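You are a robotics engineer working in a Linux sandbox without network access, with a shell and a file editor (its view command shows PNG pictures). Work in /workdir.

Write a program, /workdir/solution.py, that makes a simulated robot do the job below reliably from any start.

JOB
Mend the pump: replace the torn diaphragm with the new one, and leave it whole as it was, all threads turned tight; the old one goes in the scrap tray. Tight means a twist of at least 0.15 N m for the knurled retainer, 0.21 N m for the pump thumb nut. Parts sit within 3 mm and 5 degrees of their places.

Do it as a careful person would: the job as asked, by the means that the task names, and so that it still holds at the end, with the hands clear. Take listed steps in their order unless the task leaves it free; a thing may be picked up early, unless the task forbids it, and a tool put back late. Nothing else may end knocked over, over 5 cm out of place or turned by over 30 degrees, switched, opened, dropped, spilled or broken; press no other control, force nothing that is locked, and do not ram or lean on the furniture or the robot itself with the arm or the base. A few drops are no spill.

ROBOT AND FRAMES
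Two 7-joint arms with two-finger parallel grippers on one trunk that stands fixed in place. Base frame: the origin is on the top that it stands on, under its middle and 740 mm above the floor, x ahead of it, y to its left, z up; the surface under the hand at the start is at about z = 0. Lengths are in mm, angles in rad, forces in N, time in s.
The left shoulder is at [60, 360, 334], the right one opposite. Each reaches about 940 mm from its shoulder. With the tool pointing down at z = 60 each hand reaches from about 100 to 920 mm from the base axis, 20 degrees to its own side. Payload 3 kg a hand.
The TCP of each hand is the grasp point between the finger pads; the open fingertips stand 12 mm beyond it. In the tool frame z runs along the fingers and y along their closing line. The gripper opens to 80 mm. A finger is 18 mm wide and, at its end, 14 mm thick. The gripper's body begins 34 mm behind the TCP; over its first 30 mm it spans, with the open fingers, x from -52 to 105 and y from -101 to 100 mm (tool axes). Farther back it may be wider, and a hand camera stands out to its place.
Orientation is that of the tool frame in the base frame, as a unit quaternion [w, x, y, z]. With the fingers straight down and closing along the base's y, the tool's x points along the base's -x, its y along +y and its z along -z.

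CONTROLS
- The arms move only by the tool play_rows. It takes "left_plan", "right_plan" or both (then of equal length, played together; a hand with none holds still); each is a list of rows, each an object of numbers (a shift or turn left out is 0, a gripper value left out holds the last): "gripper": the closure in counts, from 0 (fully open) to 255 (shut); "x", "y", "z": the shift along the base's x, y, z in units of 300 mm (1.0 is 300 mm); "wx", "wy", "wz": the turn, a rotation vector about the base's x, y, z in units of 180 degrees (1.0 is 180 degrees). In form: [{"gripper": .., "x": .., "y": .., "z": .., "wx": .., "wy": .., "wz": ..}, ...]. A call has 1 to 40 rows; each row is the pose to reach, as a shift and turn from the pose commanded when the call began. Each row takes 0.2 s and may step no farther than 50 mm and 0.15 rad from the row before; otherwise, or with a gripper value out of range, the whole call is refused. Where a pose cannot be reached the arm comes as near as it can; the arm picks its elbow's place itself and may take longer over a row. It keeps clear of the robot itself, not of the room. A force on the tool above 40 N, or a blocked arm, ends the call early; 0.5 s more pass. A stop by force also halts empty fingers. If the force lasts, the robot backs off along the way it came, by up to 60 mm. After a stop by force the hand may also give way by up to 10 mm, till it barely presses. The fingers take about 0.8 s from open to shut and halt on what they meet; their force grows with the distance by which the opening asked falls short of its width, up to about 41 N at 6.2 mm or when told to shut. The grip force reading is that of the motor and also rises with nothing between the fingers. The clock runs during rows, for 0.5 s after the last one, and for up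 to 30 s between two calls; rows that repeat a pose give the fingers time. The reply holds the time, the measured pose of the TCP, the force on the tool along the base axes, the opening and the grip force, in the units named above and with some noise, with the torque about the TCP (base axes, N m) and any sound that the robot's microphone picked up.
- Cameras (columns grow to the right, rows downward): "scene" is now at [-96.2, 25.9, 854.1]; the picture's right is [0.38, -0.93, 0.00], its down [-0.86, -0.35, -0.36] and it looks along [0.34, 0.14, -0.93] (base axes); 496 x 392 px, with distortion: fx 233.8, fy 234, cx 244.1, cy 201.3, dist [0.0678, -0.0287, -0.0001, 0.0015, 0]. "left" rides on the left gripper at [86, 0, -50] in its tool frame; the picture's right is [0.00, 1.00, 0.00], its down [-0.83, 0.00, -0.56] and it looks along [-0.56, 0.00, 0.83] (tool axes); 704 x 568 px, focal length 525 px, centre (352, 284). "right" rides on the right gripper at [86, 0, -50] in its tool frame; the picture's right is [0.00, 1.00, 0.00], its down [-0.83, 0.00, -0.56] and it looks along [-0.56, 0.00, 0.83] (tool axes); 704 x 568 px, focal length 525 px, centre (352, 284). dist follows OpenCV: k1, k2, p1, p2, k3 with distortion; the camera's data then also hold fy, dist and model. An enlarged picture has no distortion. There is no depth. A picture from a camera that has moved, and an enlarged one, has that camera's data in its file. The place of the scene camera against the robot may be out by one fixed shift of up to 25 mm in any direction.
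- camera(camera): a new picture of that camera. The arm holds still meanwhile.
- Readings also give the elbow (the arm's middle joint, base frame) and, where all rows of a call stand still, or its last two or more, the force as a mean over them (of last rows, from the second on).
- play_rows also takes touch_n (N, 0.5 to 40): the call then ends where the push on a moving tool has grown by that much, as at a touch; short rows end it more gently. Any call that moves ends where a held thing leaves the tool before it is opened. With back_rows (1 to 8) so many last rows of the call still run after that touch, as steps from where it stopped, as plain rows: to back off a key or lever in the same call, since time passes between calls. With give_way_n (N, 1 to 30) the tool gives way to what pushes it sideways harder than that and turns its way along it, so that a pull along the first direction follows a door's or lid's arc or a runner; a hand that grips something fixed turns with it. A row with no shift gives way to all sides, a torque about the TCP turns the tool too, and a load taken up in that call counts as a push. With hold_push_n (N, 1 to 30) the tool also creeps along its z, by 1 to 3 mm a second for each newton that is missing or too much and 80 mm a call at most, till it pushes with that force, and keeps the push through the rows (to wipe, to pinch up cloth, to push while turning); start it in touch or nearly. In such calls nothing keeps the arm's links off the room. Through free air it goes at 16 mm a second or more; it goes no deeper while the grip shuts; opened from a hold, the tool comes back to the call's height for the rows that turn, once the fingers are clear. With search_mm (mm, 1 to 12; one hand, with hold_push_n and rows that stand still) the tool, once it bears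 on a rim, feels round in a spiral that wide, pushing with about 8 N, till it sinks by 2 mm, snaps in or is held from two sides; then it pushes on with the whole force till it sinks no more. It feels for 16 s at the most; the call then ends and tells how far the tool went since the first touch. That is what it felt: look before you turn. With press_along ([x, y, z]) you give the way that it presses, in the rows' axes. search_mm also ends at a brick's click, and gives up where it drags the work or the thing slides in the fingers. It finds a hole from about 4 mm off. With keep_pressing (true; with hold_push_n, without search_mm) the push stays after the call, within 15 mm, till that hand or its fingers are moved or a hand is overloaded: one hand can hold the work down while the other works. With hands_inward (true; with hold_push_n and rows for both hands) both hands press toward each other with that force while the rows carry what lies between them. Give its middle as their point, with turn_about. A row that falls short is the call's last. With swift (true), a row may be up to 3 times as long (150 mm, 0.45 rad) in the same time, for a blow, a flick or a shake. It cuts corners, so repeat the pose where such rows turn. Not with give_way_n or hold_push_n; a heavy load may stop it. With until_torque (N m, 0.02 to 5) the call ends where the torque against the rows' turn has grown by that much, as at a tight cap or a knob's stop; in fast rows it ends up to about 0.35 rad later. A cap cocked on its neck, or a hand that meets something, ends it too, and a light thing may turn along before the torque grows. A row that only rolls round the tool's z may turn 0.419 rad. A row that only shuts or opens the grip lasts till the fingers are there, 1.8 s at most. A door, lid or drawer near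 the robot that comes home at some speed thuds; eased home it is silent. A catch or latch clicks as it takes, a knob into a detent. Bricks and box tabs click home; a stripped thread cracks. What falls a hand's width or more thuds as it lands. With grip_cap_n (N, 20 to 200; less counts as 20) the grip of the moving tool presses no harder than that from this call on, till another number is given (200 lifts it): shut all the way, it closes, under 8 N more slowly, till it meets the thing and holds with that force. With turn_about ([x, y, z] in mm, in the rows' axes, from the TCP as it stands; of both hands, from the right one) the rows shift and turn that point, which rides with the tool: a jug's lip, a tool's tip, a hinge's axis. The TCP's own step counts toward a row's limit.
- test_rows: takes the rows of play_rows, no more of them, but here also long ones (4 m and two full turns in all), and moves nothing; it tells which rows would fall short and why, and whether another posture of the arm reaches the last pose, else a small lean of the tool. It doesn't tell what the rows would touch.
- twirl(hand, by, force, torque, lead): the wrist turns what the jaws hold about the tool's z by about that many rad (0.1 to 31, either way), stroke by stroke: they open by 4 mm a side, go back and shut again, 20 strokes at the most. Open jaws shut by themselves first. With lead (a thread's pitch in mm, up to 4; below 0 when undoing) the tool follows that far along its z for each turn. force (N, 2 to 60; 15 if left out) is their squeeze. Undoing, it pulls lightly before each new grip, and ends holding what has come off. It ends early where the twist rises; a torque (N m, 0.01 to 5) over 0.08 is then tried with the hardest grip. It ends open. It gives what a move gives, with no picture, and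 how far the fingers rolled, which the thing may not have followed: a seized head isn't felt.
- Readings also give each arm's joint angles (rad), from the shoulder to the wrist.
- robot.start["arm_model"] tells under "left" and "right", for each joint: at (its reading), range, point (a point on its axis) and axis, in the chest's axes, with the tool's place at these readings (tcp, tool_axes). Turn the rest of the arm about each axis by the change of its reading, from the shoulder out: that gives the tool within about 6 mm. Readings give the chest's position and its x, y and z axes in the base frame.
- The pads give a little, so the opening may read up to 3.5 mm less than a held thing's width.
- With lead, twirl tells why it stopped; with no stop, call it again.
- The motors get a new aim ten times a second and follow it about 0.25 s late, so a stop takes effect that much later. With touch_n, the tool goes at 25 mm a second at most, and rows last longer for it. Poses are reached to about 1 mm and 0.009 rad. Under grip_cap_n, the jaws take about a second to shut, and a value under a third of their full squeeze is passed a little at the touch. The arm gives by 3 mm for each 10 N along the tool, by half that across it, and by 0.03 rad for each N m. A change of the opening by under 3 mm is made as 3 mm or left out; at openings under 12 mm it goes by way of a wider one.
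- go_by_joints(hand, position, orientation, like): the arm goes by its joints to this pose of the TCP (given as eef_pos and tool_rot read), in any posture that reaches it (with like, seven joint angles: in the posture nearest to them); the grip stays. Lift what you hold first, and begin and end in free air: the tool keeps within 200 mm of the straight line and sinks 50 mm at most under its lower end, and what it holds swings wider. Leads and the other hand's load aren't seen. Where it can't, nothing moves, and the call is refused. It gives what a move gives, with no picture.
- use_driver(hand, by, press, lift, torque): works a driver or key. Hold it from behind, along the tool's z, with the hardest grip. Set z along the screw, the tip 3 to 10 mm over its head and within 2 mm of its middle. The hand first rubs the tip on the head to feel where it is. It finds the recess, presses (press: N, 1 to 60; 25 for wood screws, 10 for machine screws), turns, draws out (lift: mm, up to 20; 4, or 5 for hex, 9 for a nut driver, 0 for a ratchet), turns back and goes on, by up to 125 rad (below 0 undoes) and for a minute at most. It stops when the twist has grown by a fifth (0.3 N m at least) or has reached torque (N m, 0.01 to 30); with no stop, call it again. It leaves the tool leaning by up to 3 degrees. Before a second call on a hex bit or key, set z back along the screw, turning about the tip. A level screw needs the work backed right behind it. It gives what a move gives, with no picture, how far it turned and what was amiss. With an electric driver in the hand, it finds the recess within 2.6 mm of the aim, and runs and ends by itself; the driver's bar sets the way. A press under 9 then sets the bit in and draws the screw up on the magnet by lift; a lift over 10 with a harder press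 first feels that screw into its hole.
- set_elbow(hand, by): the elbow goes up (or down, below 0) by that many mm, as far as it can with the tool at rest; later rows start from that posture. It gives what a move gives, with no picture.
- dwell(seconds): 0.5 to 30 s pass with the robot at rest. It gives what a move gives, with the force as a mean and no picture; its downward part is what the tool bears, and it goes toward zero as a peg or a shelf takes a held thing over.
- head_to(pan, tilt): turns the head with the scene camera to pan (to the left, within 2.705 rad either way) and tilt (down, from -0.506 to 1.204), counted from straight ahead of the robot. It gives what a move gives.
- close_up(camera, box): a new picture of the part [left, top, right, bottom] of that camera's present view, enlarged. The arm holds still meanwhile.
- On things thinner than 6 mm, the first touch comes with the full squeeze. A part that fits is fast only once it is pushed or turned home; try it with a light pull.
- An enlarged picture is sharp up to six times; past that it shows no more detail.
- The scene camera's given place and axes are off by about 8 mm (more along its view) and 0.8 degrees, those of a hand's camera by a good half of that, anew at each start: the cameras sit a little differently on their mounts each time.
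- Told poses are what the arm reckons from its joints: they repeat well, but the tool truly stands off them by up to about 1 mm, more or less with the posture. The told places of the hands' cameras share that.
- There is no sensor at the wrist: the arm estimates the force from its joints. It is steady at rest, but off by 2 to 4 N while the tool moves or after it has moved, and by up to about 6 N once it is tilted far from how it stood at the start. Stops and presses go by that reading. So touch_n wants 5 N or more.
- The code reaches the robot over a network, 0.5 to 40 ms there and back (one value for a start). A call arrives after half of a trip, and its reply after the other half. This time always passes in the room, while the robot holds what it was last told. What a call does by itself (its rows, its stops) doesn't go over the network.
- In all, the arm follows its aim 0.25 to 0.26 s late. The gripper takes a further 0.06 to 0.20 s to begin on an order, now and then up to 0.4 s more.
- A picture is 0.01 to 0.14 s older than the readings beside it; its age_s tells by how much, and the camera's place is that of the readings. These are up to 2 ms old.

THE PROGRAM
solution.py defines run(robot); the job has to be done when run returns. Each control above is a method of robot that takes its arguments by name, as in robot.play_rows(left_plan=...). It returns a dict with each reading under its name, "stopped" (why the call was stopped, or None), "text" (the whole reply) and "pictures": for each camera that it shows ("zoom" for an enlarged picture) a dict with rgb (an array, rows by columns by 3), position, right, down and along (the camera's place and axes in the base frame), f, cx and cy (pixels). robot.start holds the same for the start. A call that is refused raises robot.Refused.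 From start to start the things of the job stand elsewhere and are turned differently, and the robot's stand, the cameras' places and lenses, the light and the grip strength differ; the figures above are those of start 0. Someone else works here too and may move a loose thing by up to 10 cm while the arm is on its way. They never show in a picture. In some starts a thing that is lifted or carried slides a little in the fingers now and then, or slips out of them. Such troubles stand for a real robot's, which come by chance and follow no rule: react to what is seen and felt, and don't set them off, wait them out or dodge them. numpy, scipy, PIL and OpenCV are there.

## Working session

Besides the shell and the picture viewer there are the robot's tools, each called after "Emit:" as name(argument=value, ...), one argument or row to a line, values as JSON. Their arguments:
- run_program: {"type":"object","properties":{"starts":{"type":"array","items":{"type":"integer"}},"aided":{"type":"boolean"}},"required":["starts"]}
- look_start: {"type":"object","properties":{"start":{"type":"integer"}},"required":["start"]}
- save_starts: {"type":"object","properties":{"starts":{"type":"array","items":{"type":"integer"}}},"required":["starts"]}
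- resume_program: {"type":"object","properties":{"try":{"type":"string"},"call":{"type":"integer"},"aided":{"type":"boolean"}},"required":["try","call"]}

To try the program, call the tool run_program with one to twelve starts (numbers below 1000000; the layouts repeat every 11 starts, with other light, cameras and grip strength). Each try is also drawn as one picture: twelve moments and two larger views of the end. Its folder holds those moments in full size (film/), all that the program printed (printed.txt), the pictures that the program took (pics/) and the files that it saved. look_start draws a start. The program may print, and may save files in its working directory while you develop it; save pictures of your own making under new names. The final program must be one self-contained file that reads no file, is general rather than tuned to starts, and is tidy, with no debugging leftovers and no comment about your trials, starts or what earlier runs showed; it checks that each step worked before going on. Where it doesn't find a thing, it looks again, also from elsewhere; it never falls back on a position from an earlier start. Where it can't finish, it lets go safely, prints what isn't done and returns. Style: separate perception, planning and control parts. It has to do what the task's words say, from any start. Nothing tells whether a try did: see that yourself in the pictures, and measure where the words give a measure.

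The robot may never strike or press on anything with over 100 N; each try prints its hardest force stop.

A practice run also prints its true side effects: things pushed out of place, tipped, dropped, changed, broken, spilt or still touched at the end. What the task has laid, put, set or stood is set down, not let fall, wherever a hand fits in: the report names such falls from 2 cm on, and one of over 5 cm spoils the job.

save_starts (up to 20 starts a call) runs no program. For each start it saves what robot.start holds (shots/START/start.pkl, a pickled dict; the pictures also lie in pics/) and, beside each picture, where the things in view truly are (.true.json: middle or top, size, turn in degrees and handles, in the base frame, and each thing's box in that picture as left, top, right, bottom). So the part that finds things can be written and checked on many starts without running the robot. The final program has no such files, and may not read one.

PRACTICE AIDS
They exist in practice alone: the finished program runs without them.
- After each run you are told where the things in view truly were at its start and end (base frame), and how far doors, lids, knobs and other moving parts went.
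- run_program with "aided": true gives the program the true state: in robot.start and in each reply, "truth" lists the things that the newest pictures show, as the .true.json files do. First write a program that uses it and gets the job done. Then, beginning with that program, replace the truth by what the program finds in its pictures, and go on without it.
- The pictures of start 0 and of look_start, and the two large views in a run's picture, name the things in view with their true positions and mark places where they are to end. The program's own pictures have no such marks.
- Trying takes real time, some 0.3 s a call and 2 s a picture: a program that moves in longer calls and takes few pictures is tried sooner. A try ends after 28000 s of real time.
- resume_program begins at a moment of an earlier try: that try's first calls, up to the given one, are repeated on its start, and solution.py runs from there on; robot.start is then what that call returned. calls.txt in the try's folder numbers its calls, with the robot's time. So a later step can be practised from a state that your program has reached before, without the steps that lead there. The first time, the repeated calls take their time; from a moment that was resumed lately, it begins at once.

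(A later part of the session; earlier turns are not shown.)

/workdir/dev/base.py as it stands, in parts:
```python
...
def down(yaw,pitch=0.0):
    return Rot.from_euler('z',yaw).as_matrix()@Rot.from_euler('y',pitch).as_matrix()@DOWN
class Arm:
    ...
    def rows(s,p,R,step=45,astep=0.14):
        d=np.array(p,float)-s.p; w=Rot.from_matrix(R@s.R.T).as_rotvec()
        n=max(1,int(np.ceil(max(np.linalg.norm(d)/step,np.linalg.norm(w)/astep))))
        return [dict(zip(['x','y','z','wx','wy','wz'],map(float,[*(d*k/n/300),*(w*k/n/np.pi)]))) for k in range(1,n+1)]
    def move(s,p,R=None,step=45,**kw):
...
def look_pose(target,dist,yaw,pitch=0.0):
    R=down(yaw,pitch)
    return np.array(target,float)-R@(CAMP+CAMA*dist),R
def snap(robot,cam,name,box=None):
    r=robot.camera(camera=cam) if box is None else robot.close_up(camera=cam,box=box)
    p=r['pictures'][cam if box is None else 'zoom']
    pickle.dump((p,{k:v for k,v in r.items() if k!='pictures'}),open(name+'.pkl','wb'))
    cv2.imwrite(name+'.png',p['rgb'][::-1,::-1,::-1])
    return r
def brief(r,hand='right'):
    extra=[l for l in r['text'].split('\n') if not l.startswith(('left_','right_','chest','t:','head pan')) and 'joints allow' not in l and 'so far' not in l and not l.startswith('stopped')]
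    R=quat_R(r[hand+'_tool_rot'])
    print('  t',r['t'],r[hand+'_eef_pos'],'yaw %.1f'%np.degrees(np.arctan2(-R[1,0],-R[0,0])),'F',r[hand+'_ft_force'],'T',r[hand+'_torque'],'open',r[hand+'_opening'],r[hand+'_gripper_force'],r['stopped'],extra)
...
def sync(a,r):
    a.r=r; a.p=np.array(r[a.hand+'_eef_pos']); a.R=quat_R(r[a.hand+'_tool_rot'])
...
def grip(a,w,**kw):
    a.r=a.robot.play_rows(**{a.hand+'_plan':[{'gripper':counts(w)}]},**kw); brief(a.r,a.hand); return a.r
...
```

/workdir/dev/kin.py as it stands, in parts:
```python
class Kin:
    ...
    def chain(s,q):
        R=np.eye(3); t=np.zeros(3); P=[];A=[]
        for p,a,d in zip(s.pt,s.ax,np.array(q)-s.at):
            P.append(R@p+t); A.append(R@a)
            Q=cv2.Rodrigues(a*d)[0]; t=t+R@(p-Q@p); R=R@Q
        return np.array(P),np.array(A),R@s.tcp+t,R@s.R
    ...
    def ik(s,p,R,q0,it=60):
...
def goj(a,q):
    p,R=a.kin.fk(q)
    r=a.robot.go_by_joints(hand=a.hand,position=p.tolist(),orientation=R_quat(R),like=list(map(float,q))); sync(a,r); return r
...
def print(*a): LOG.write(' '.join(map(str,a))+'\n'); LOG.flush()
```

Emit:
run_program(
  starts=[0,4,10],
  aided=true,
)

```text
start 0: the program crashed; ended at 88 s after 63 calls; force stops 3, the hardest at 52 N; side effects: pump leaflet is still touched; picture: runs/018_start0/film.png
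truly, at the start (base frame, mm): pump body middle [163.0, 174.0, 71.0], turned -131.0 degrees; chamber plate middle [192.0, 208.0, 90.0], turned -131.0 degrees; head gasket middle [192.0, 208.0, 109.0], turned -131.0 degrees; pump head middle [185.0, 214.0, 121.0], turned -131.0 degrees; pump thumb nut middle [221.0, 241.0, 139.0], turned -131.0 degrees; pump thumb nut middle [163.0, 175.0, 139.0], turned -131.0 degrees; pump scrap top [162.0, -61.0, 4.0], turned -120.0 degrees; pump leaflet middle [444.0, 209.0, 133.0], turned -76.0 degrees
truly, at the end (base frame, mm): pump body middle [160.0, 176.0, 71.0], turned -130.0 degrees; chamber plate middle [189.0, 210.0, 90.0], turned -130.0 degrees; head gasket middle [189.0, 210.0, 109.0], turned -130.0 degrees; pump head middle [182.0, 217.0, 121.0], turned -130.0 degrees; pump thumb nut middle [217.0, 244.0, 139.0], turned -130.0 degrees; pump thumb nut middle [161.0, 176.0, 139.0], turned -130.0 degrees; pump scrap top [162.0, -61.0, 4.0], turned -120.0 degrees; pump leaflet middle [347.0, 494.0, 133.0], turned -74.0 degrees; scrap tray middle [162.0, -61.0, 18.0], turned -120.0 degrees
Traceback (most recent call last):
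  File "solution.py", line 159, in run
    else: mv(a,[*d,25]); mv(a,[*d,13.5],step=5)
                         ~~^^^^^^^^^^^^^^^^^^^^
  File "solution.py", line 127, in mv
    r=a.move(p,R,**kw)
  File "solution.py", line 21, in move
    s.r=s.robot.play_rows(**{s.hand+'_plan':rows},**kw)
        ~~~~~~~~~~~~~~~~~^^^^^^^^^^^^^^^^^^^^^^^^^^^^^^
Refused: the rows must be a list of 1 to 40 entries

start 4: the program crashed; ended at 35 s after 28 calls; force stops 0; side effects: pump diaphragm is still touched; picture: runs/018_start4/film.png
truly, at the start (base frame, mm): pump body middle [112.0, 191.0, 71.0], turned -150.0 degrees; new diaphragm middle [182.0, 499.0, 22.0], turned -94.0 degrees; chamber plate middle [151.0, 214.0, 90.0], turned -150.0 degrees; valve plate middle [151.0, 214.0, 102.0], turned -150.0 degrees; head gasket middle [151.0, 214.0, 109.0], turned -150.0 degrees; pump head middle [146.0, 223.0, 121.0], turned -150.0 degrees; pump thumb nut middle [189.0, 236.0, 139.0], turned -150.0 degrees; pump thumb nut middle [113.0, 192.0, 139.0], turned -150.0 degrees; pump scrap top [184.0, -112.0, 4.0], turned -73.0 degrees; pump leaflet middle [488.0, 170.0, 133.0], turned -90.0 degrees; blue hose plug middle [388.0, 692.0, 15.0], turned -177.0 degrees; blue hose plug middle [426.0, 692.0, 15.0], turned -179.0 degrees; green hose plug middle [460.0, 692.0, 15.0], turned -179.0 degrees; green hose plug middle [498.0, 692.0, 15.0], turned 0.0 degrees; sensor hose board middle [362.0, 766.0, 4.0], turned -90.0 degrees; blue hose middle [407.0, 784.0, 11.0]
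truly, at the end (base frame, mm): pump body middle [112.0, 191.0, 71.0], turned -150.0 degrees; new diaphragm middle [225.0, 547.0, 86.0], turned -94.0 degrees; chamber plate middle [151.0, 214.0, 90.0], turned -150.0 degrees; valve plate middle [151.0, 214.0, 102.0], turned -150.0 degrees; head gasket middle [151.0, 214.0, 109.0], turned -150.0 degrees; pump head middle [146.0, 223.0, 121.0], turned -150.0 degrees; pump thumb nut middle [189.0, 236.0, 139.0], turned -150.0 degrees; pump thumb nut middle [113.0, 192.0, 139.0], turned -150.0 degrees; pump scrap top [184.0, -112.0, 4.0], turned -73.0 degrees; spares board middle [149.0, 541.0, 14.0], turned -94.0 degrees; sensor hose board middle [362.0, 766.0, 4.0], turned -90.0 degrees; green hose plug middle [460.0, 692.0, 15.0], turned -179.0 degrees; teal t-shirt middle [353.0, -387.0, 36.0], its own corners (two of the hem, then the upper outer ends) [[357.0, -466.0, 5.0], [349.0, -394.0, 5.0], [451.0, -338.0, 5.0], [276.0, -442.0, 5.0]], the middle of its top edge [376.0, -303.0, 9.0], 20% lying open; soft goods tote middle [362.0, -390.0, 45.0], turned -90.0 degrees; green hose plug middle [498.0, 692.0, 15.0], turned 0.0 degrees; green hose middle [479.0, 784.0, 11.0]
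Traceback (most recent call last):
  File "solution.py", line 149, in run
    r=goj(L,qhigh); brief(r,'left'); mv(L,[330,610,330],down(-0.9)); mv(L,[400,250,340],down(-0.9)); mv(L,[400,-120,330],down(-0.9)); mv(L,[400,-120,30]); see(robot,'left','ldown'); mv(L,[400,-120,10],touch_n=6); brief(L.r,'left')
  File "solution.py", line 77, in goj
    r=a.robot.go_by_joints(hand=a.hand,position=p.tolist(),orientation=R_quat(R),like=list(map(float,q))); sync(a,r); return r
Refused: it found no way there; nothing moved

start 10: the program crashed; ended at 82 s after 63 calls; force stops 2, the hardest at 51 N; side effects: pump leaflet is still touched; picture: runs/018_start10/film.png
truly, at the start (base frame, mm): pump body middle [207.0, 282.0, 71.0], turned -95.0 degrees; new diaphragm middle [159.0, 479.0, 22.0], turned -108.0 degrees; chamber plate middle [211.0, 327.0, 90.0], turned -95.0 degrees; valve plate middle [211.0, 327.0, 102.0], turned -95.0 degrees; head gasket middle [211.0, 327.0, 109.0], turned -95.0 degrees; pump head middle [201.0, 328.0, 121.0], turned -95.0 degrees; pump thumb nut middle [215.0, 371.0, 139.0], turned -95.0 degrees; pump thumb nut middle [207.0, 283.0, 139.0], turned -95.0 degrees; pump scrap top [153.0, -134.0, 4.0], turned -98.0 degrees; pump leaflet middle [457.0, 220.0, 133.0], turned -93.0 degrees; yellow hose plug middle [244.0, 692.0, 15.0], turned -179.0 degrees; yellow hose middle [262.0, 783.0, 11.0]; yellow hose plug middle [282.0, 692.0, 15.0], turned -178.0 degrees; red hose plug middle [316.0, 692.0, 15.0], turned 0.0 degrees; red hose middle [335.0, 784.0, 11.0]; red hose plug middle [354.0, 692.0, 15.0], turned -180.0 degrees
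truly, at the end (base frame, mm): pump body middle [207.0, 282.0, 71.0], turned -95.0 degrees; chamber plate middle [211.0, 327.0, 90.0], turned -95.0 degrees; valve plate middle [211.0, 327.0, 102.0], turned -95.0 degrees; head gasket middle [211.0, 327.0, 109.0], turned -95.0 degrees; pump head middle [201.0, 328.0, 121.0], turned -95.0 degrees; pump thumb nut middle [215.0, 371.0, 139.0], turned -95.0 degrees; pump thumb nut middle [207.0, 283.0, 139.0], turned -95.0 degrees; pump scrap top [153.0, -134.0, 4.0], turned -98.0 degrees; pump leaflet middle [413.0, 454.0, 133.0], turned -96.0 degrees; spares board middle [138.0, 528.0, 14.0], turned -108.0 degrees; scrap tray middle [153.0, -134.0, 18.0], turned -98.0 degrees
Traceback (most recent call last):
  File "solution.py", line 159, in run
    else: mv(a,[*d,25]); mv(a,[*d,13.5],step=5)
                         ~~^^^^^^^^^^^^^^^^^^^^
  File "solution.py", line 127, in mv
    r=a.move(p,R,**kw)
  File "solution.py", line 21, in move
    s.r=s.robot.play_rows(**{s.hand+'_plan':rows},**kw)
        ~~~~~~~~~~~~~~~~~^^^^^^^^^^^^^^^^^^^^^^^^^^^^^^
Refused: the rows must be a list of 1 to 40 entries
```

```bash
cd /workdir; cut -c1-260 runs/018_start0/log.txt; grep TEST runs/018*/log.txt
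```

```text
move left [330 610 380] -> [330.1 609.9 380.1] None [-0.745, -0.595, 0.0, 2.517, -0.002, 1.22, -0.141]
move right [292.8 170.  400.4] -> [291.8 170.  400.8] None [0.733, 0.26, 0.291, 1.583, 0.428, 1.634, 0.983]
   TRUTH new diaphragm [223.0, 505.0, 22.0] [52.0, 52.0, 4.0] -86.0 0 [20.0, 24.0]
   TRUTH chamber plate [192.0, 208.0, 90.0] [112.0, 56.0, 16.0] -131.0 0 [82.0, 98.0]
   TRUTH pump scrap None [124.0, 124.0] -120.0 None None
move right [ 442.8 -130.   400.4] -> [ 443.1 -130.3  400.8] None [0.389, 0.0, 0.031, 1.868, 0.241, 1.82, 0.417]
   TRUTH chamber plate [192.0, 208.0, 90.0] [112.0, 56.0, 16.0] -131.0 0 [82.0, 98.0]
   TRUTH pump scrap None [124.0, 124.0] -120.0 None None
move right [110.  113.7 260. ] -> [109.6 113.5 259.9] None [0.86, -0.143, 0.602, 2.405, 0.108, 0.857, 0.527]
   TRUTH new diaphragm [223.0, 505.0, 22.0] [52.0, 52.0, 4.0] -86.0 0 [20.0, 24.0]
   TRUTH chamber plate [192.0, 208.0, 90.0] [112.0, 56.0, 16.0] -131.0 0 [82.0, 98.0]
   TRUTH pump scrap None [124.0, 124.0] -120.0 None None
   TRUTH scrap tray [162.0, -61.0, 18.0] [130.0, 130.0, 35.0] -120.0 0 [0.0, 35.0]
TEST motor every row is in reach
move right [ 350 -100  330] -> [ 349.7 -100.2  330.1] None [0.639, -0.487, 0.086, 2.564, 0.049, 1.065, -0.311]
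move right [ 380 -430  330] -> [ 379.4 -430.   329.9] None [0.054, -0.73, -0.25, 2.721, -0.18, 1.141, -0.059]
move left [330 610 330] -> [330.6 610.  329.8] None [-0.435, -0.581, -0.29, 2.618, -0.175, 1.089, -1.503]
move left [330 610 330] -> [330.1 610.3 330. ] None [-0.14, -0.654, -0.555, 2.604, -0.36, 1.143, -2.796]
   TRUTH new diaphragm [223.0, 505.0, 22.0] [52.0, 52.0, 4.0] -86.0 0 [20.0, 24.0]
   TRUTH chamber plate [192.0, 208.0, 90.0] [112.0, 56.0, 16.0] -131.0 0 [82.0, 98.0]
   TRUTH pump scrap None [124.0, 124.0] -120.0 None None
ik [-0.00491645  0.19975437 -0.84952416  2.6692854  -2.7170011  -0.36968544
 -0.51639444]
  t 22.0 [453.7, 547.5, 204.0] yaw -134.1 F [1.8, 0.8, 0.5] T [-0.05, 0.19, 0.14] open 80.1 0.1 stopped (left hand): the force on the tool passed its limit at 40 N (the readings are from after the stop); the commanded pose is now the measured one []
   TRUTH new diaphragm [223.0, 505.0, 22.0] [52.0, 52.0, 4.0] -86.0 0 [20.0, 24.0]
   TRUTH chamber plate [192.0, 208.0, 90.0] [112.0, 56.0, 16.0] -131.0 0 [82.0, 98.0]
   TRUTH pump scrap None [124.0, 124.0] -120.0 None None
move left [223. 505.  85.] -> [222.9 504.4  85.3] None [-2.728, -0.305, 1.735, 2.862, -2.208, -0.379, -0.557]
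   TRUTH new diaphragm [223.0, 505.0, 22.0] [52.0, 52.0, 4.0] -86.0 0 [20.0, 24.0]
   TRUTH chamber plate [192.0, 208.0, 90.0] [112.0, 56.0, 16.0] -131.0 0 [82.0, 98.0]
   TRUTH pump scrap None [124.0, 124.0] -120.0 None None
move left [223. 505.  85.] -> [223.5 504.8  85.3] None [-2.796, -0.257, 1.827, 2.833, -2.337, -0.346, -1.614]
   TRUTH new diaphragm [223.0, 505.0, 22.0] [52.0, 52.0, 4.0] -86.0 0 [20.0, 24.0]
   TRUTH chamber plate [192.0, 208.0, 90.0] [112.0, 56.0, 16.0] -131.0 0 [82.0, 98.0]
   TRUTH pump scrap None [124.0, 124.0] -120.0 None None
move left [223. 505.  85.] -> [223.1 504.9  84.9] None [-2.744, -0.29, 1.754, 2.857, -2.232, -0.365, -1.133]
   TRUTH new diaphragm [223.0, 505.0, 22.0] [52.0, 52.0, 4.0] -86.0 0 [20.0, 24.0]
   TRUTH chamber plate [192.0, 208.0, 90.0] [112.0, 56.0, 16.0] -131.0 0 [82.0, 98.0]
   TRUTH pump scrap None [124.0, 124.0] -120.0 None None
move left [223. 505.  31.] -> [223.3 504.9  77.9] None [-2.829, -0.286, 1.831, 2.864, -2.185, -0.34, -1.194]
  t 31.1 [223.3, 504.9, 77.9] yaw -138.6 F [1.2, 0.4, -0.3] T [0.1, 0.13, 0.08] open 80.1 0.0 None ["left hand out of reach, approached as far as the arm can: row 1 (row 1: the arm would meet the robot's body; short by 7.0 mm and 0.0 rad)"]
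  t 32.2 [223.3, 505.0, 77.9] yaw -138.6 F [1.2, 0.3, -0.3] T [0.11, 0.13, 0.08] open 39.9 0.0 None []
   TRUTH new diaphragm [223.0, 505.0, 22.0] [52.0, 52.0, 4.0] -86.0 0 [20.0, 24.0]
   TRUTH chamber plate [192.0, 208.0, 90.0] [112.0, 56.0, 16.0] -131.0 0 [82.0, 98.0]
   TRUTH pump scrap None [124.0, 124.0] -120.0 None None
move left [223. 505.  60.] -> [223.3 505.   77.9] None [-2.829, -0.286, 1.831, 2.864, -2.185, -0.34, -1.194]
  t 33.0 [223.3, 505.0, 77.9] yaw -138.6 F [1.2, 0.4, -0.3] T [0.1, 0.13, 0.08] open 39.9 0.0 None ["left hand out of reach, approached as far as the arm can: row 1 (row 1: the arm would meet the robot's body; short by 5.0 mm and 0.0 rad)"]
  t 33.0 [223.3, 505.0, 77.9] yaw -138.6 F [1.2, 0.4, -0.3] T [0.1, 0.13, 0.08] open 39.9 0.0 None ["left hand out of reach, approached as far as the arm can: row 1 (row 1: the arm would meet the robot's body; short by 5.0 mm and 0.0 rad)"]
move left [246.8 526.2  95. ] -> [247.  525.9  95.1] None [-2.756, -0.37, 1.798, 2.752, -2.243, -0.468, -1.063]
   TRUTH new diaphragm [223.0, 505.0, 22.0] [52.0, 52.0, 4.0] -86.0 0 [20.0, 24.0]
   TRUTH chamber plate [192.0, 208.0, 90.0] [112.0, 56.0, 16.0] -131.0 0 [82.0, 98.0]
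   TRUTH pump scrap None [124.0, 124.0] -120.0 None None
  t 39.7 [329.7, 610.0, 330.6] yaw -135.0 F [0.3, 2.3, -1.2] T [-0.32, 0.09, 0.0] open 39.9 0.0 None []
move left [330 610 330] -> [330.2 610.4 330.1] None [-0.419, -0.585, -0.305, 2.616, -0.185, 1.093, -1.487]
move left [400 250 340] -> [399.3 250.5 339.6] None [-0.052, -0.644, 0.333, 2.627, 0.213, 1.14, -0.771]
move left [ 400 -120  330] -> [ 400.3 -119.7  329.1] None [0.136, 0.187, 0.866, 1.916, -0.162, 1.11, 0.168]
move left [ 400 -120   30] -> [ 399.7 -119.1   30.1] None [0.401, 0.728, 0.529, 2.009, -0.66, 0.579, 0.489]
   TRUTH new diaphragm [223.0, 505.0, 22.0] [52.0, 52.0, 4.0] -86.0 0 [20.0, 24.0]
   TRUTH chamber plate [192.0, 208.0, 90.0] [112.0, 56.0, 16.0] -131.0 0 [82.0, 98.0]
   TRUTH pump scrap None [124.0, 124.0] -120.0 None None
   TRUTH scrap tray [162.0, -61.0, 18.0] [130.0, 130.0, 35.0] -120.0 0 [0.0, 35.0]
move left [ 400 -120   10] -> [ 400.9 -119.5   12.6] stopped in row 1 (left hand): the force on the tool changed by as much as was asked; the commanded pose now lies on the row's line, as far along as the tool got [0.407, 0.773, 0.517, 1.988, -0.703, 0.564, 0.
  t 50.7 [400.9, -119.5, 12.6] yaw -51.4 F [1.8, -0.3, 0.5] T [0.05, 0.13, -0.02] open 39.9 0.0 stopped in row 1 (left hand): the force on the tool changed by as much as was asked; the commanded pose now lies on the row's line, as far along as the tool got []
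  t 50.7 [400.9, -119.5, 12.6] yaw -51.4 F [1.8, -0.3, 0.5] T [0.05, 0.13, -0.02] open 39.9 0.0 stopped in row 1 (left hand): the force on the tool changed by as much as was asked; the commanded pose now lies on the row's line, as far along as the tool got []
move left [ 400. -120.   11.] -> [ 399.8 -119.8   13.5] None [0.408, 0.77, 0.518, 1.99, -0.703, 0.564, 0.517]
  t 52.5 [399.8, -119.7, 13.5] yaw -51.4 F [2.2, -0.7, -1.1] T [0.02, 0.16, -0.04] open 69.9 0.0 None []
move left [ 400 -120  100] -> [ 400.8 -119.2  102. ] None [0.307, 0.581, 0.649, 2.054, -0.559, 0.681, 0.424]
   TRUTH new diaphragm [223.0, 505.0, 22.0] [52.0, 52.0, 4.0] -86.0 0 [20.0, 24.0]
   TRUTH chamber plate [192.0, 208.0, 90.0] [112.0, 56.0, 16.0] -131.0 0 [82.0, 98.0]
   TRUTH pump scrap None [124.0, 124.0] -120.0 None None
   TRUTH scrap tray [162.0, -61.0, 18.0] [130.0, 130.0, 35.0] -120.0 0 [0.0, 35.0]
move left [ 400 -120  340] -> [ 399.6 -119.9  342. ] None [0.126, 0.168, 0.874, 1.901, -0.143, 1.131, 0.154]
move left [330 610 380] -> [329.6 610.  382.5] None [-0.648, -0.599, -0.089, 2.51, -0.047, 1.23, -0.103]
move right [ 400 -120  330] -> [ 399.8 -120.4  329.9] None [0.719, -0.4, -0.098, 2.492, -0.045, 1.044, -0.949]
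move right [223. 505. 100.] -> [277.5 310.5 171.9] None [0.637, 0.845, 0.82, 1.51, -0.67, 1.084, 0.01]
  t 67.0 [277.5, 310.5, 171.9] yaw 91.8 F [-0.3, -0.3, -0.7] T [0.21, -0.03, 0.02] open 80.1 0.1 None ['right hand out of reach, approached as far as the arm can: row 12 (row 12: the arm would meet the other arm; short by 42.0 mm and 0.0 rad)']
   TRUTH new diaphragm [223.0, 505.0, 22.0] [52.0, 52.0, 4.0] -86.0 0 [20.0, 24.0]
   TRUTH chamber plate [192.0, 208.0, 90.0] [112.0, 56.0, 16.0] -131.0 0 [82.0, 98.0]
   TRUTH pump scrap None [124.0, 124.0] -120.0 None None
   TRUTH scrap tray [162.0, -61.0, 18.0] [130.0, 130.0, 35.0] -120.0 0 [0.0, 35.0]
move right [223. 505.  20.] -> [270.1 335.8 152.4] None [0.499, 1.307, 1.332, 1.346, -1.26, 1.405, 0.187]
  t 69.5 [270.1, 335.8, 152.4] yaw 91.8 F [0.4, 0.6, -0.2] T [0.02, -0.34, 0.15] open 80.1 0.0 None ['right hand out of reach, approached as far as the arm can: row 1 (row 1: the arm would meet the other arm; short by 11.0 mm and 0.0 rad)']
move right [223. 505.   8.] -> [270.3 335.7 152.3] None [0.499, 1.307, 1.332, 1.346, -1.26, 1.405, 0.187]
  t 70.2 [270.3, 335.7, 152.3] yaw 91.8 F [0.6, 1.0, -0.3] T [-0.01, -0.34, 0.15] open 80.1 0.0 None ['right hand out of reach, approached as far as the arm can: row 1 (row 1: the arm would meet the other arm; short by 38.0 mm and 0.0 rad)']
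  t 70.2 [270.3, 335.7, 152.3] yaw 91.8 F [0.6, 1.0, -0.3] T [-0.01, -0.34, 0.15] open 80.1 0.0 None ['right hand out of reach, approached as far as the arm can: row 1 (row 1: the arm would meet the other arm; short by 38.0 mm and 0.0 rad)']
move right [223.  505.   13.5] -> [270.3 335.7 152.4] None [0.499, 1.307, 1.332, 1.346, -1.26, 1.405, 0.187]
  t 70.9 [270.3, 335.7, 152.4] yaw 91.8 F [0.6, 0.8, -0.1] T [0.0, -0.36, 0.15] open 80.1 0.1 None ['right hand out of reach, approached as far as the arm can: row 1 (row 1: the arm would meet the other arm; short by 45.0 mm and 0.0 rad)']
move right [270.6 336.  152.4] -> [270.3 335.7 152.4] None [0.499, 1.307, 1.332, 1.346, -1.26, 1.405, 0.187]
move right [270.9 336.3 152.4] -> [271.3 336.2 152.3] None [0.501, 1.307, 1.33, 1.342, -1.258, 1.405, 0.183]
move right [270.6 336.  152.4] -> [270.5 335.8 152.1] None [0.499, 1.306, 1.33, 1.346, -1.258, 1.403, 0.187]
move right [270.3 335.7 152.4] -> [270.4 335.8 151.9] None [0.499, 1.307, 1.33, 1.346, -1.258, 1.405, 0.185]
  t 75.0 [270.4, 335.8, 151.9] yaw 91.8 F [0.1, 0.4, -0.6] T [0.11, -0.24, 0.09] open 39.9 0.1 None []
move right [223. 505. 170.] -> [270.4 335.8 151.9] None [0.499, 1.307, 1.33, 1.346, -1.258, 1.403, 0.185]
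  t 75.7 [270.4, 335.8, 151.9] yaw 91.8 F [-0.1, 0.3, -0.8] T [0.13, -0.25, 0.1] open 39.9 0.0 None ['right hand out of reach, approached as far as the arm can: row 1 (row 1: the arm would meet the other arm; short by 44.0 mm and 0.0 rad)']
  t 75.7 [270.4, 335.8, 151.9] yaw 91.8 F [-0.1, 0.3, -0.8] T [0.13, -0.25, 0.1] open 39.9 0.0 None ['right hand out of reach, approached as far as the arm can: row 1 (row 1: the arm would meet the other arm; short by 44.0 mm and 0.0 rad)']
move right [ 480 -100  170] -> [ 480.7 -100.4  170.3] None [-0.902, 1.21, 1.573, 2.302, -1.299, 1.332, -0.234]
   TRUTH chamber plate [192.0, 208.0, 90.0] [112.0, 56.0, 16.0] -131.0 0 [82.0, 98.0]
   TRUTH pump scrap None [124.0, 124.0] -120.0 None None
   TRUTH scrap tray [162.0, -61.0, 18.0] [130.0, 130.0, 35.0] -120.0 0 [0.0, 35.0]
move right [ 480 -100   25] -> [ 480.3 -100.5   25.8] None [-0.78, 1.319, 1.241, 2.253, -1.58, 1.157, -0.168]
move right [ 480 -100   14] -> [ 481.1 -100.6   14.4] None [-0.768, 1.328, 1.215, 2.241, -1.599, 1.143, -0.166]
  t 82.5 [481.1, -100.6, 14.4] yaw 91.8 F [-1.4, 3.2, -1.3] T [-0.36, -0.25, 0.14] open 39.9 0.1 None []
  t 83.6 [481.1, -100.7, 14.4] yaw 91.8 F [-1.6, 3.3, -1.6] T [-0.39, -0.3, 0.16] open 80.1 0.0 None []
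move right [ 480 -100  100] -> [ 480.  -100.7  100.2] None [-0.852, 1.25, 1.408, 2.302, -1.436, 1.237, -0.199]
   TRUTH chamber plate [192.0, 208.0, 90.0] [112.0, 56.0, 16.0] -131.0 0 [82.0, 98.0]
   TRUTH pump scrap None [124.0, 124.0] -120.0 None None
   TRUTH scrap tray [162.0, -61.0, 18.0] [130.0, 130.0, 35.0] -120.0 0 [0.0, 35.0]
move right [223. 505. 100.] -> [331.2 255.4 101.4] stopped in row 11 (right hand): the force on the tool passed its limit at 40 N (the readings are from after the stop); the commanded pose is now the measured one [0.202, 1.374, 1.351, 1.62, -1.37, 1.342, 0.175
  t 87.2 [331.2, 255.4, 101.4] yaw 91.8 F [1.8, 2.1, 0.5] T [-0.05, -0.18, 0.03] open 80.1 0.1 stopped in row 11 (right hand): the force on the tool passed its limit at 40 N (the readings are from after the stop); the commanded pose is now the measured one []
  t 87.2 [331.2, 255.4, 101.4] yaw 91.8 F [1.8, 2.1, 0.5] T [-0.05, -0.18, 0.03] open 80.1 0.1 stopped in row 11 (right hand): the force on the tool passed its limit at 40 N (the readings are from after the stop); the commanded pose is now the measured one []
   TRUTH chamber plate [189.0, 210.0, 90.0] [112.0, 56.0, 16.0] -130.0 0 [82.0, 98.0]
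   TRUTH pump scrap None [124.0, 124.0] -120.0 None None
   TRUTH scrap tray [162.0, -61.0, 18.0] [130.0, 130.0, 35.0] -120.0 0 [0.0, 35.0]
move right [223. 505.  25.] -> [329.1 268.  100.8] stopped in row 2 (right hand): the force on the tool passed its limit at 52 N (the readings are from after the stop); the commanded pose is now the measured one [0.248, 1.372, 1.339, 1.573, -1.365, 1.34, 0.192
  t 88.1 [329.1, 268.0, 100.8] yaw 90.6 F [-1.2, 1.8, -0.9] T [-0.17, -0.32, -0.41] open 80.1 0.0 stopped in row 2 (right hand): the force on the tool passed its limit at 52 N (the readings are from after the stop); the commanded pose is now the measured one [
  t 88.1 [329.1, 268.0, 100.8] yaw 90.6 F [-1.2, 1.8, -0.9] T [-0.17, -0.32, -0.41] open 80.1 0.0 stopped in row 2 (right hand): the force on the tool passed its limit at 52 N (the readings are from after the stop); the commanded pose is now the measured one [
runs/018_start0/log.txt:TEST motor every row is in reach
runs/018_start10/log.txt:TEST motor every row is in reach
runs/018_start4/log.txt:TEST motor right hand would fall short: row 1, 2, 3, 4, 5, 6, 7, 8 (row 1: the arm would meet the robot's body; short by 25.0 mm and 0.0 rad; another posture of the arm reaches the last pose)
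```

```bash
cd /workdir && for s in 4 10; do echo == $s; grep -v TRUTH runs/018_start$s/log.txt | cut -c1-200 | head -24; done; sed -n 12,18p runs/018_start0/calls.txt | cut -c1-300
```

```text
== 4
move left [330 610 380] -> [329.6 609.4 380.2] None [-0.686, -0.599, -0.051, 2.519, -0.031, 1.222, -0.113]
move right [292.8 170.  400.4] -> [292.4 170.1 400.7] None [0.773, 0.262, 0.243, 1.576, 0.435, 1.642, 0.979]
move right [ 442.8 -130.   400.4] -> [ 443.1 -130.6  400. ] None [0.431, 0.0, -0.01, 1.868, 0.239, 1.822, 0.417]
move right [ 42.7 151.5 260. ] -> [ 46.9 147.8 262.1] None [0.904, -0.04, 0.689, 2.297, 0.038, 0.876, 1.052]
  t 8.9 [46.9, 147.8, 262.1] yaw 29.5 F [-0.9, -0.6, 0.1] T [0.23, -0.13, 0.03] open 80.0 0.2 None ["right hand out of reach, approached as far as the arm can: row 12 (row 12: the arm would meet the r
TEST motor right hand would fall short: row 1, 2, 3, 4, 5, 6, 7, 8 (row 1: the arm would meet the robot's body; short by 25.0 mm and 0.0 rad; another posture of the arm reaches the last pose)
move right [ 350 -100  330] -> [ 351.3 -100.8  329.6] None [0.712, -0.48, 0.01, 2.56, 0.012, 1.065, -0.284]
move right [ 380 -430  330] -> [ 380.6 -430.   330.5] None [0.115, -0.737, -0.307, 2.712, -0.213, 1.152, -0.028]
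move left [330 610 330] -> [329.9 610.  330.4] None [-0.382, -0.592, -0.337, 2.616, -0.209, 1.1, -1.473]
move left [330 610 330] -> [330.7 609.1 330.1] None [-0.084, -0.677, -0.599, 2.604, -0.398, 1.155, -2.759]
ik [-0.13009885  0.20078655 -0.84831502  2.6681588  -2.71538213 -0.37011012
 -0.51828306]
  t 23.6 [224.6, 548.0, 95.3] yaw -131.2 F [1.0, -0.7, 0.6] T [0.05, 0.26, -0.08] open 80.0 0.0 None []
move left [182. 499.  85.] -> [182.5 498.3  84.4] None [0.141, 0.113, -1.152, 2.866, -2.726, -0.257, 0.038]
move left [182. 499.  85.] -> [182.3 498.7  84.8] None [-0.04, 0.086, -0.911, 2.852, -2.878, -0.248, -0.958]
move left [182. 499.  85.] -> [182.1 499.1  84.3] None [0.077, 0.103, -1.07, 2.859, -2.78, -0.253, -0.487]
move left [182. 499.  31.] -> [181.6 499.2  30.8] None [-1.121, 0.241, -0.054, 2.896, -2.386, -0.014, -1.08]
  t 31.9 [182.3, 498.9, 30.9] yaw -131.3 F [-1.0, -1.3, 0.6] T [0.02, 0.08, 0.13] open 50.2 44.1 None []
move left [182. 499.  60.] -> [182.  498.5  59.2] None [-0.393, 0.161, -0.735, 2.908, -2.421, -0.157, -0.988]
  t 33.6 [182.0, 498.5, 59.2] yaw -131.3 F [0.0, -0.7, 0.2] T [-0.06, 0.11, 0.05] open 50.2 44.1 None []
move left [224.9 547.9  95. ] -> [225.4 547.7  94.8] None [0.005, 0.236, -1.009, 2.681, -2.604, -0.387, -0.646]
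== 10
move left [330 610 380] -> [330.3 609.3 380.4] None [-1.066, -0.623, 0.274, 2.517, 0.168, 1.232, -0.29]
move right [292.8 170.  400.4] -> [292.3 169.6 400.7] None [0.77, 0.258, 0.25, 1.58, 0.429, 1.639, 0.981]
move right [ 442.8 -130.   400.4] -> [ 443.2 -130.5  400.4] None [0.428, -0.002, -0.005, 1.868, 0.237, 1.819, 0.417]
move right [200.1 202.5 260. ] -> [200.8 201.7 259.9] None [0.88, 0.188, 0.463, 2.047, -0.103, 0.927, -0.087]
TEST motor every row is in reach
move right [ 350 -100  330] -> [ 350.2 -100.7  329.6] None [0.639, -0.49, 0.082, 2.569, 0.052, 1.056, -0.316]
move right [ 380 -430  330] -> [ 381.  -429.9  330. ] None [0.056, -0.724, -0.246, 2.716, -0.183, 1.14, -0.052]
move left [330 610 330] -> [330.1 610.4 330.1] None [-0.759, -0.557, 0.01, 2.62, 0.007, 1.079, -1.655]
move left [330 610 330] -> [330.4 610.2 329.9] None [-0.457, -0.578, -0.267, 2.618, -0.166, 1.089, -2.96]
ik [-0.15427644  0.19924519 -0.84993434  2.66961311 -2.71759574 -0.36957297
 -0.5159233 ]
  t 24.6 [219.4, 552.3, 94.9] yaw -129.9 F [1.2, 0.0, 0.0] T [0.23, 0.12, -0.03] open 80.1 0.0 None []
move left [159. 479.  85.] -> [176.8 499.7  87.9] None [0.159, 0.082, -1.162, 2.864, -2.836, -0.26, 0.014]
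  t 26.0 [176.8, 499.7, 87.9] yaw -105.0 F [1.6, 0.3, -0.5] T [0.12, 0.21, -0.05] open 80.1 0.1 None ["left hand out of reach, approached as far as the arm can: row 4 (row 4: the arm would meet the ro
move left [159. 479.  85.] -> [173.9 497.3  87.9] None [0.166, 0.072, -1.155, 2.871, -2.878, -0.255, -0.079]
  t 26.9 [173.9, 497.3, 87.9] yaw -113.1 F [0.4, 0.6, -1.0] T [0.15, 0.04, -0.05] open 80.1 0.0 None ["left hand out of reach, approached as far as the arm can: row 2 (row 2: the arm would meet the ro
move left [159. 479.  85.] -> [173.9 497.4  87.9] None [0.164, 0.072, -1.155, 2.871, -2.876, -0.255, -0.077]
  t 27.6 [173.9, 497.4, 87.9] yaw -113.0 F [0.4, 0.5, -1.0] T [0.17, 0.04, -0.07] open 80.1 0.0 None ["left hand out of reach, approached as far as the arm can: row 1 (row 1: the arm would meet the ro
move left [159. 479.  31.] -> [168.4 489.7  63.1] None [-0.325, 0.122, -0.84, 2.948, -2.48, -0.147, -0.646]
  t 28.8 [168.4, 489.7, 63.1] yaw -113.0 F [0.1, -1.0, 0.2] T [0.27, 0.0, -0.03] open 80.1 0.0 None ["left hand out of reach, approached as far as the arm can: row 3 (row 3: the arm would meet the rob
  t 29.9 [168.5, 489.7, 63.1] yaw -113.0 F [0.0, -1.0, 0.0] T [0.28, -0.02, -0.05] open 40.0 0.1 None []
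move left [159. 479.  60.] -> [168.4 489.7  63. ] stopped in row 1 (left hand): the arm was blocked (arm near the robot's body); the commanded pose is now the measured one [-0.326, 0.122, -0.838, 2.94
  t 30.9 [168.4, 489.7, 63.0] yaw -113.0 F [-0.1, -1.8, -0.8] T [0.29, 0.0, 0.0] open 40.0 0.1 stopped in row 1 (left hand): the arm was blocked (arm near the robot's body); the commanded pose is now 
  t 30.9 [168.4, 489.7, 63.0] yaw -113.0 F [-0.1, -1.8, -0.8] T [0.29, 0.0, 0.0] open 40.0 0.1 stopped in row 1 (left hand): the arm was blocked (arm near the robot's body); the commanded pose is now 
12 18.7 s play_rows
13 18.7 s camera
14 22.0 s go_by_joints
15 22.0 s camera
16 26.3 s play_rows
17 26.4 s camera
18 28.7 s play_rows
```

View /workdir/runs/018_start0/film.png

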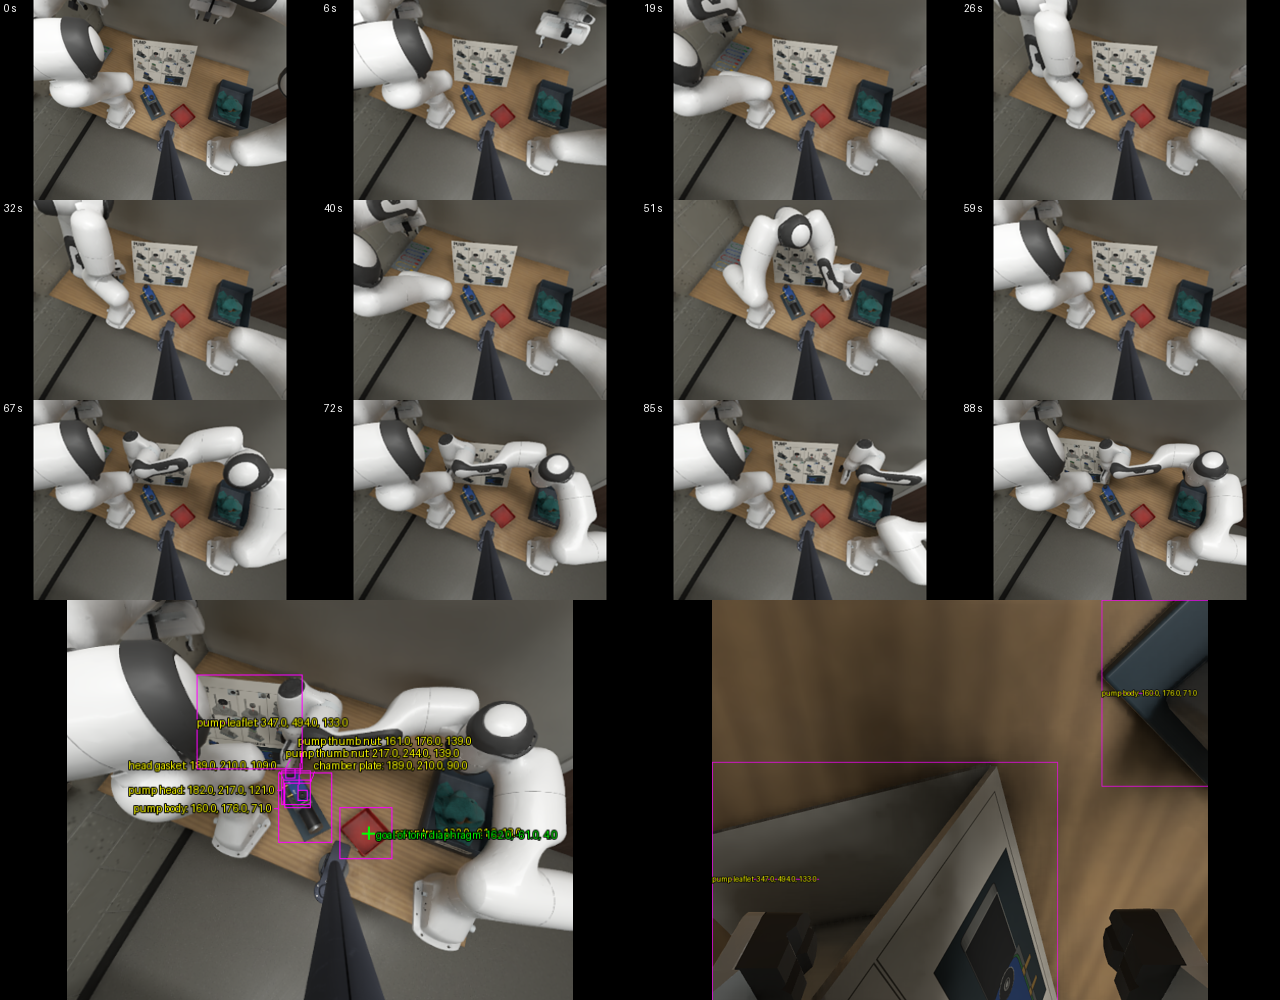

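```bash
cd /workdir
cat > /tmp/ik3.py <<'E'
import sys,pickle,numpy as np
src=open('dev/base.py').read()+open('dev/kin.py').read().split('LOG=')[0]
exec(src)
np.set_printoptions(suppress=True,precision=2,linewidth=200)
st=pickle.load(open('shots/1/start.pkl','rb'))
k=Kin(st,'left'); B=np.array([60,360.])
corners=np.array([[0,45,12],[0,-45,12],[22,101,-34],[22,-101,-34],[-22,101,-34],[-22,-101,-34],[105,20,-45],[105,-20,-45],[-52,0,-46]])
def show(q):
    P,A,t,R=k.chain(q); c=t+corners@R.T; d=t[:2]-B
    print(np.array(q),'tcp',t.round(),'r %.0f az %.2f'%(np.hypot(*d),np.arctan2(d[1],d[0])),'tilt %.2f'%np.arccos(-R[2,2]),'box',c.min(0).round(),c.max(0).round(),'elbow',P[3].round())
az=1.0; e=np.array([np.cos(az),np.sin(az)])
def pose(r,z,yaw,tilt=0): return np.r_[B+r*e,z],Rot.from_rotvec(tilt*np.array([-e[1],e[0],0])).as_matrix()@down(az+yaw)
N=k.ik(*pose(380,190,0),[-az,0,0,2.7,0,0.6,0])
for s in (1,-1):
  F=k.ik(*pose(260,95,np.pi),[-az-0.5*s,0.26,0.66*s,2.68,2.6*s,-0.35,0.6*s])
  for t in np.linspace(0,1,7): show(N+(F-N)*t)
  F=k.ik(*pose(260,95,np.pi),[-az,0.26,0.1*s,2.68,2.8*s,-0.35,0.3*s]); show(F)
  print()
for r,z,t in [(155,31,0.2),(155,45,0.2),(170,52,0.2),(215,75,0.2),(215,75,0.1),(230,31,0.2),(290,75,0.2),(290,75,0.0)]:
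  q=k.ik(*pose(r,z,np.pi,t),[-az-0.5,0.26,0.66,2.68,2.6,-0.35,0.6]); print(r,z,t,q)
E
python3 /tmp/ik3.py
```

```text
[-1.   -0.25  0.    2.77  0.    0.62  0.  ] tcp [265. 680. 190.] r 380 az 1.00 tilt 0.00 box [168. 581. 178.] [362. 753. 236.] elbow [ 60. 361. 660.]
[-1.11 -0.18  0.13  2.75  0.46  0.46  0.08] tcp [292. 703. 185.] r 414 az 0.98 tilt 0.23 box [184. 595. 163.] [384. 754. 241.] elbow [ 80. 378. 659.]
[-1.22 -0.1   0.25  2.73  0.91  0.29  0.16] tcp [289. 730. 175.] r 436 az 1.02 tilt 0.39 box [183. 620. 147.] [372. 782. 245.] elbow [ 96. 398. 656.]
[-1.32 -0.02  0.38  2.7   1.37  0.12  0.24] tcp [261. 742. 156.] r 432 az 1.09 tilt 0.45 box [181. 643. 126.] [339. 822. 231.] elbow [107. 420. 651.]
[-1.43  0.06  0.51  2.68  1.83 -0.05  0.32] tcp [223. 721. 128.] r 396 az 1.15 tilt 0.40 box [162. 613. 102.] [316. 808. 198.] elbow [112. 443. 645.]
[-1.54  0.13  0.64  2.66  2.28 -0.21  0.4 ] tcp [196. 663. 103.] r 332 az 1.15 tilt 0.25 box [126. 559.  84.] [294. 753. 169.] elbow [112. 466. 638.]
[-1.65  0.21  0.76  2.63  2.74 -0.38  0.48] tcp [200. 579.  95.] r 260 az 1.00 tilt 0.00 box [104. 506.  83.] [297. 678. 141.] elbow [107. 489. 630.]
[-1.52  0.19  0.61  2.62  2.83 -0.37  0.37] tcp [200. 579.  95.] r 260 az 1.00 tilt 0.00 box [104. 506.  83.] [297. 678. 141.] elbow [114. 485. 631.]

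[-1.   -0.25  0.    2.77  0.    0.62  0.  ] tcp [265. 680. 190.] r 380 az 1.00 tilt 0.00 box [168. 581. 178.] [362. 753. 236.] elbow [ 60. 361. 660.]
[-0.89 -0.18 -0.13  2.75 -0.46  0.46 -0.08] tcp [276. 713. 185.] r 414 az 1.02 tilt 0.23 box [178. 611. 163.] [348. 801. 241.] elbow [ 68. 386. 659.]
[-0.78 -0.1  -0.25  2.73 -0.91  0.29 -0.16] tcp [302. 722. 175.] r 436 az 0.98 tilt 0.39 box [197. 616. 147.] [354. 804. 245.] elbow [ 79. 409. 656.]
[-0.68 -0.02 -0.38  2.7  -1.37  0.12 -0.24] tcp [324. 702. 156.] r 432 az 0.91 tilt 0.45 box [218. 599. 126.] [387. 776. 231.] elbow [ 95. 428. 651.]
[-0.57  0.06 -0.51  2.68 -1.83 -0.05 -0.32] tcp [321. 658. 128.] r 396 az 0.85 tilt 0.40 box [218. 587. 102.] [411. 741. 198.] elbow [114. 442. 645.]
[-0.46  0.13 -0.64  2.66 -2.28 -0.21 -0.4 ] tcp [279. 610. 103.] r 332 az 0.85 tilt 0.25 box [173. 551.  84.] [374. 707. 169.] elbow [135. 452. 638.]
[-0.35  0.21 -0.76  2.63 -2.74 -0.38 -0.48] tcp [200. 579.  95.] r 260 az 1.00 tilt 0.00 box [104. 506.  83.] [297. 678. 141.] elbow [157. 457. 630.]
[-0.48  0.19 -0.61  2.62 -2.83 -0.37 -0.37] tcp [201. 579.  95.] r 260 az 1.00 tilt 0.00 box [104. 506.  83.] [297. 678. 141.] elbow [151. 461. 631.]

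155 31 0.2 [-1.3   0.38  0.5   2.81  2.5  -0.24  0.83]
155 45 0.2 [-1.4   0.34  0.58  2.81  2.58 -0.28  0.73]
170 52 0.2 [-1.46  0.34  0.62  2.77  2.62 -0.33  0.67]
215 75 0.2 [-1.58  0.35  0.7   2.64  2.69 -0.48  0.54]
215 75 0.1 [-1.58  0.26  0.71  2.71  2.69 -0.37  0.55]
230 31 0.2 [-1.42  0.5   0.56  2.58  2.51 -0.41  0.72]
290 75 0.2 None
290 75 0.0 [-1.5   0.33  0.64  2.55  2.6  -0.38  0.62]
```

```bash
cd /workdir && cat dev/base.py dev/kin.py dev/exp.py > solution.py && cat > dev/e19.py <<'E'
KNOWN={}
class Abort(Exception): pass
def see(robot,cam,name):
    r=snap(robot,cam,name)
    for t in r.get('truth',[]): KNOWN[t['name']]=t
    return r
def mv(a,p,R=None,ok=False,**kw):
    r=a.move(p,R,**kw)
    if r['stopped'] or 'heard' in r['text'] or 'sound' in r['text']: brief(r,a.hand)
    if not ok and (r['stopped'] or 'out of reach' in r['text']): raise Abort()
    return r
def gj(a,q):
    r=goj(a,q); print('goj',np.round(q,2),r['t'],r[a.hand+'_joint angles'],r[a.hand+'_eef_pos'],r['stopped'])
    if r['stopped']: raise Abort()
def disc(): return np.array(KNOWN['new diaphragm']['centre'][:2])
def run(robot):
    try: run2(robot)
    except Abort: print('ABORT')
def run2(robot):
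    for t in robot.start.get('truth',[]): KNOWN[t['name']]=t
    L=Arm(robot,'left'); L.kin=Kin(robot.start,'left'); a=Arm(robot,'right'); B=np.array([60,360.])
    mv(L,[330,610,380],down(0.6))
    for n,c in (('A',(250,170)),('B',(400,-130))):
        p,R=look_pose([*c,0],490,0,0.595); mv(a,p,R); see(robot,'right','survey'+n)
    t=KNOWN['chamber plate']; c=np.array(t['centre'][:2]); th=np.radians(t['yaw']); u=np.array([np.cos(th),np.sin(th)])
    g=c+125*u
    if g[0]<100:
        mv(a,[180,g[1],260],down(th+np.pi))
        for k in range(3):
            r=robot.set_elbow(hand='right',by=-60); print('elbow',r['t'],r['right_elbow'],r['right_joint angles'],r['text'][-200:])
            txt=robot.test_rows(right_plan=a.rows([*g,260],a.R,step=30))['text']; print('TEST',txt[:300])
            if 'every row' in txt: break
    mv(a,[*g,260],down(th+np.pi),ok=True); see(robot,'right','motor')
    print('TEST motor',robot.test_rows(right_plan=a.rows([*g,38],a.R,step=30))['text'][:600])
    mv(a,[350,-100,330],down(1.0))
    if g[0]<100: r=robot.set_elbow(hand='right',by=200); print('elbow',r['t'],r['right_elbow'],r['right_joint angles'],r['text'][-200:])
    mv(a,[400,-430,330],down(0))
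    mv(L,[330,610,330],down(-0.9)); mv(L,[330,610,330],down(-2.35)); see(robot,'left','board')
    d=disc(); az=np.arctan2(*(d-B)[::-1]); rd=np.hypot(*(d-B)); tilt=np.clip((230-rd)/400,0,0.2)
    def pose(az,r,z,yaw,tilt=0):
        e=np.array([np.cos(az),np.sin(az)])
        return np.r_[B+r*e,z],Rot.from_rotvec(tilt*np.array([-e[1],e[0],0])).as_matrix()@down(az+yaw)
    mv(L,[330,610,330],down(-0.9)); mv(L,*pose(0.9,380,330,0)); mv(L,*pose(0.9,380,190,0))
    N=np.array([-0.9,-0.25,0,2.77,0,0.62,0]); F=np.array([-1.45,0.2,0.7,2.63,2.72,-0.38,0.5])
    gj(L,(N+F)/2); gj(L,F); see(robot,'left','l0')
    for k,dy in enumerate((0.4,-0.4)):
        mv(L,*pose(az,rd+55,75,np.pi+dy,tilt/2)); see(robot,'left','l%d'%(k+1))
    mv(L,*pose(az,rd+15,52,np.pi,tilt)); see(robot,'left','l3')
    mv(L,*pose(az,rd,30,np.pi,tilt),step=10); grip(L,40); see(robot,'left','lgrip'); mv(L,*pose(az,rd,43,np.pi,tilt),step=5); brief(L.r,'left')
    mv(L,*pose(0.9,260,85,np.pi)); see(robot,'left','lup')
    gj(L,(N+F)/2); gj(L,N); mv(L,*pose(0.9,380,330,0)); mv(L,[400,250,340],down(0)); mv(L,[400,-120,330],down(-0.9)); mv(L,[400,-120,30],down(-0.9,-tilt)); see(robot,'left','ldown'); mv(L,[400,-120,15],step=5); brief(L.r,'left')
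    grip(L,70); mv(L,[400,-120,100]); see(robot,'left','lput'); mv(L,[400,-120,340],down(-0.9)); mv(L,[400,250,340],down(0)); mv(L,[330,610,380],down(0.6))
    mv(a,[400,-120,330],down(1.6))
    for k,spot in enumerate([(480,-120),(400,-140),(470,-120)]):
        d=disc()
        if d[1]>-40 or d[1]<-160 or d[0]<300: raise Abort()
        mv(a,[*d,100]); see(robot,'right','h%d'%k)
        if np.hypot(*(disc()-d))>2: print('MOVED',d,disc())
        d=disc()
        if k==0:
            mv(a,[*d,20]); mv(a,[*d,8],touch_n=6,ok=True); zt=a.r['right_eef_pos'][2]; sync(a,a.r); mv(a,[*d,zt+2]); 
            for dd in (0.3,0.3,-0.3,-0.3): mv(a,a.p+[dd,dd,0])
            mv(a,[*d,zt+0.7])
        else: mv(a,[*d,25]); mv(a,[*d,zt+0.7],step=5)
        grip(a,40); mv(a,[*d,170]); brief(a.r); mv(a,[*spot,170]); see(robot,'right','up%d'%k); mv(a,[*spot,25]); mv(a,[*spot,zt+1.5],step=5); brief(a.r); grip(a,80); mv(a,[*spot,100]); see(robot,'right','put%d'%k); print('disc',spot,disc())
E
cat dev/e19.py >> solution.py
```

```text
(no output)
```

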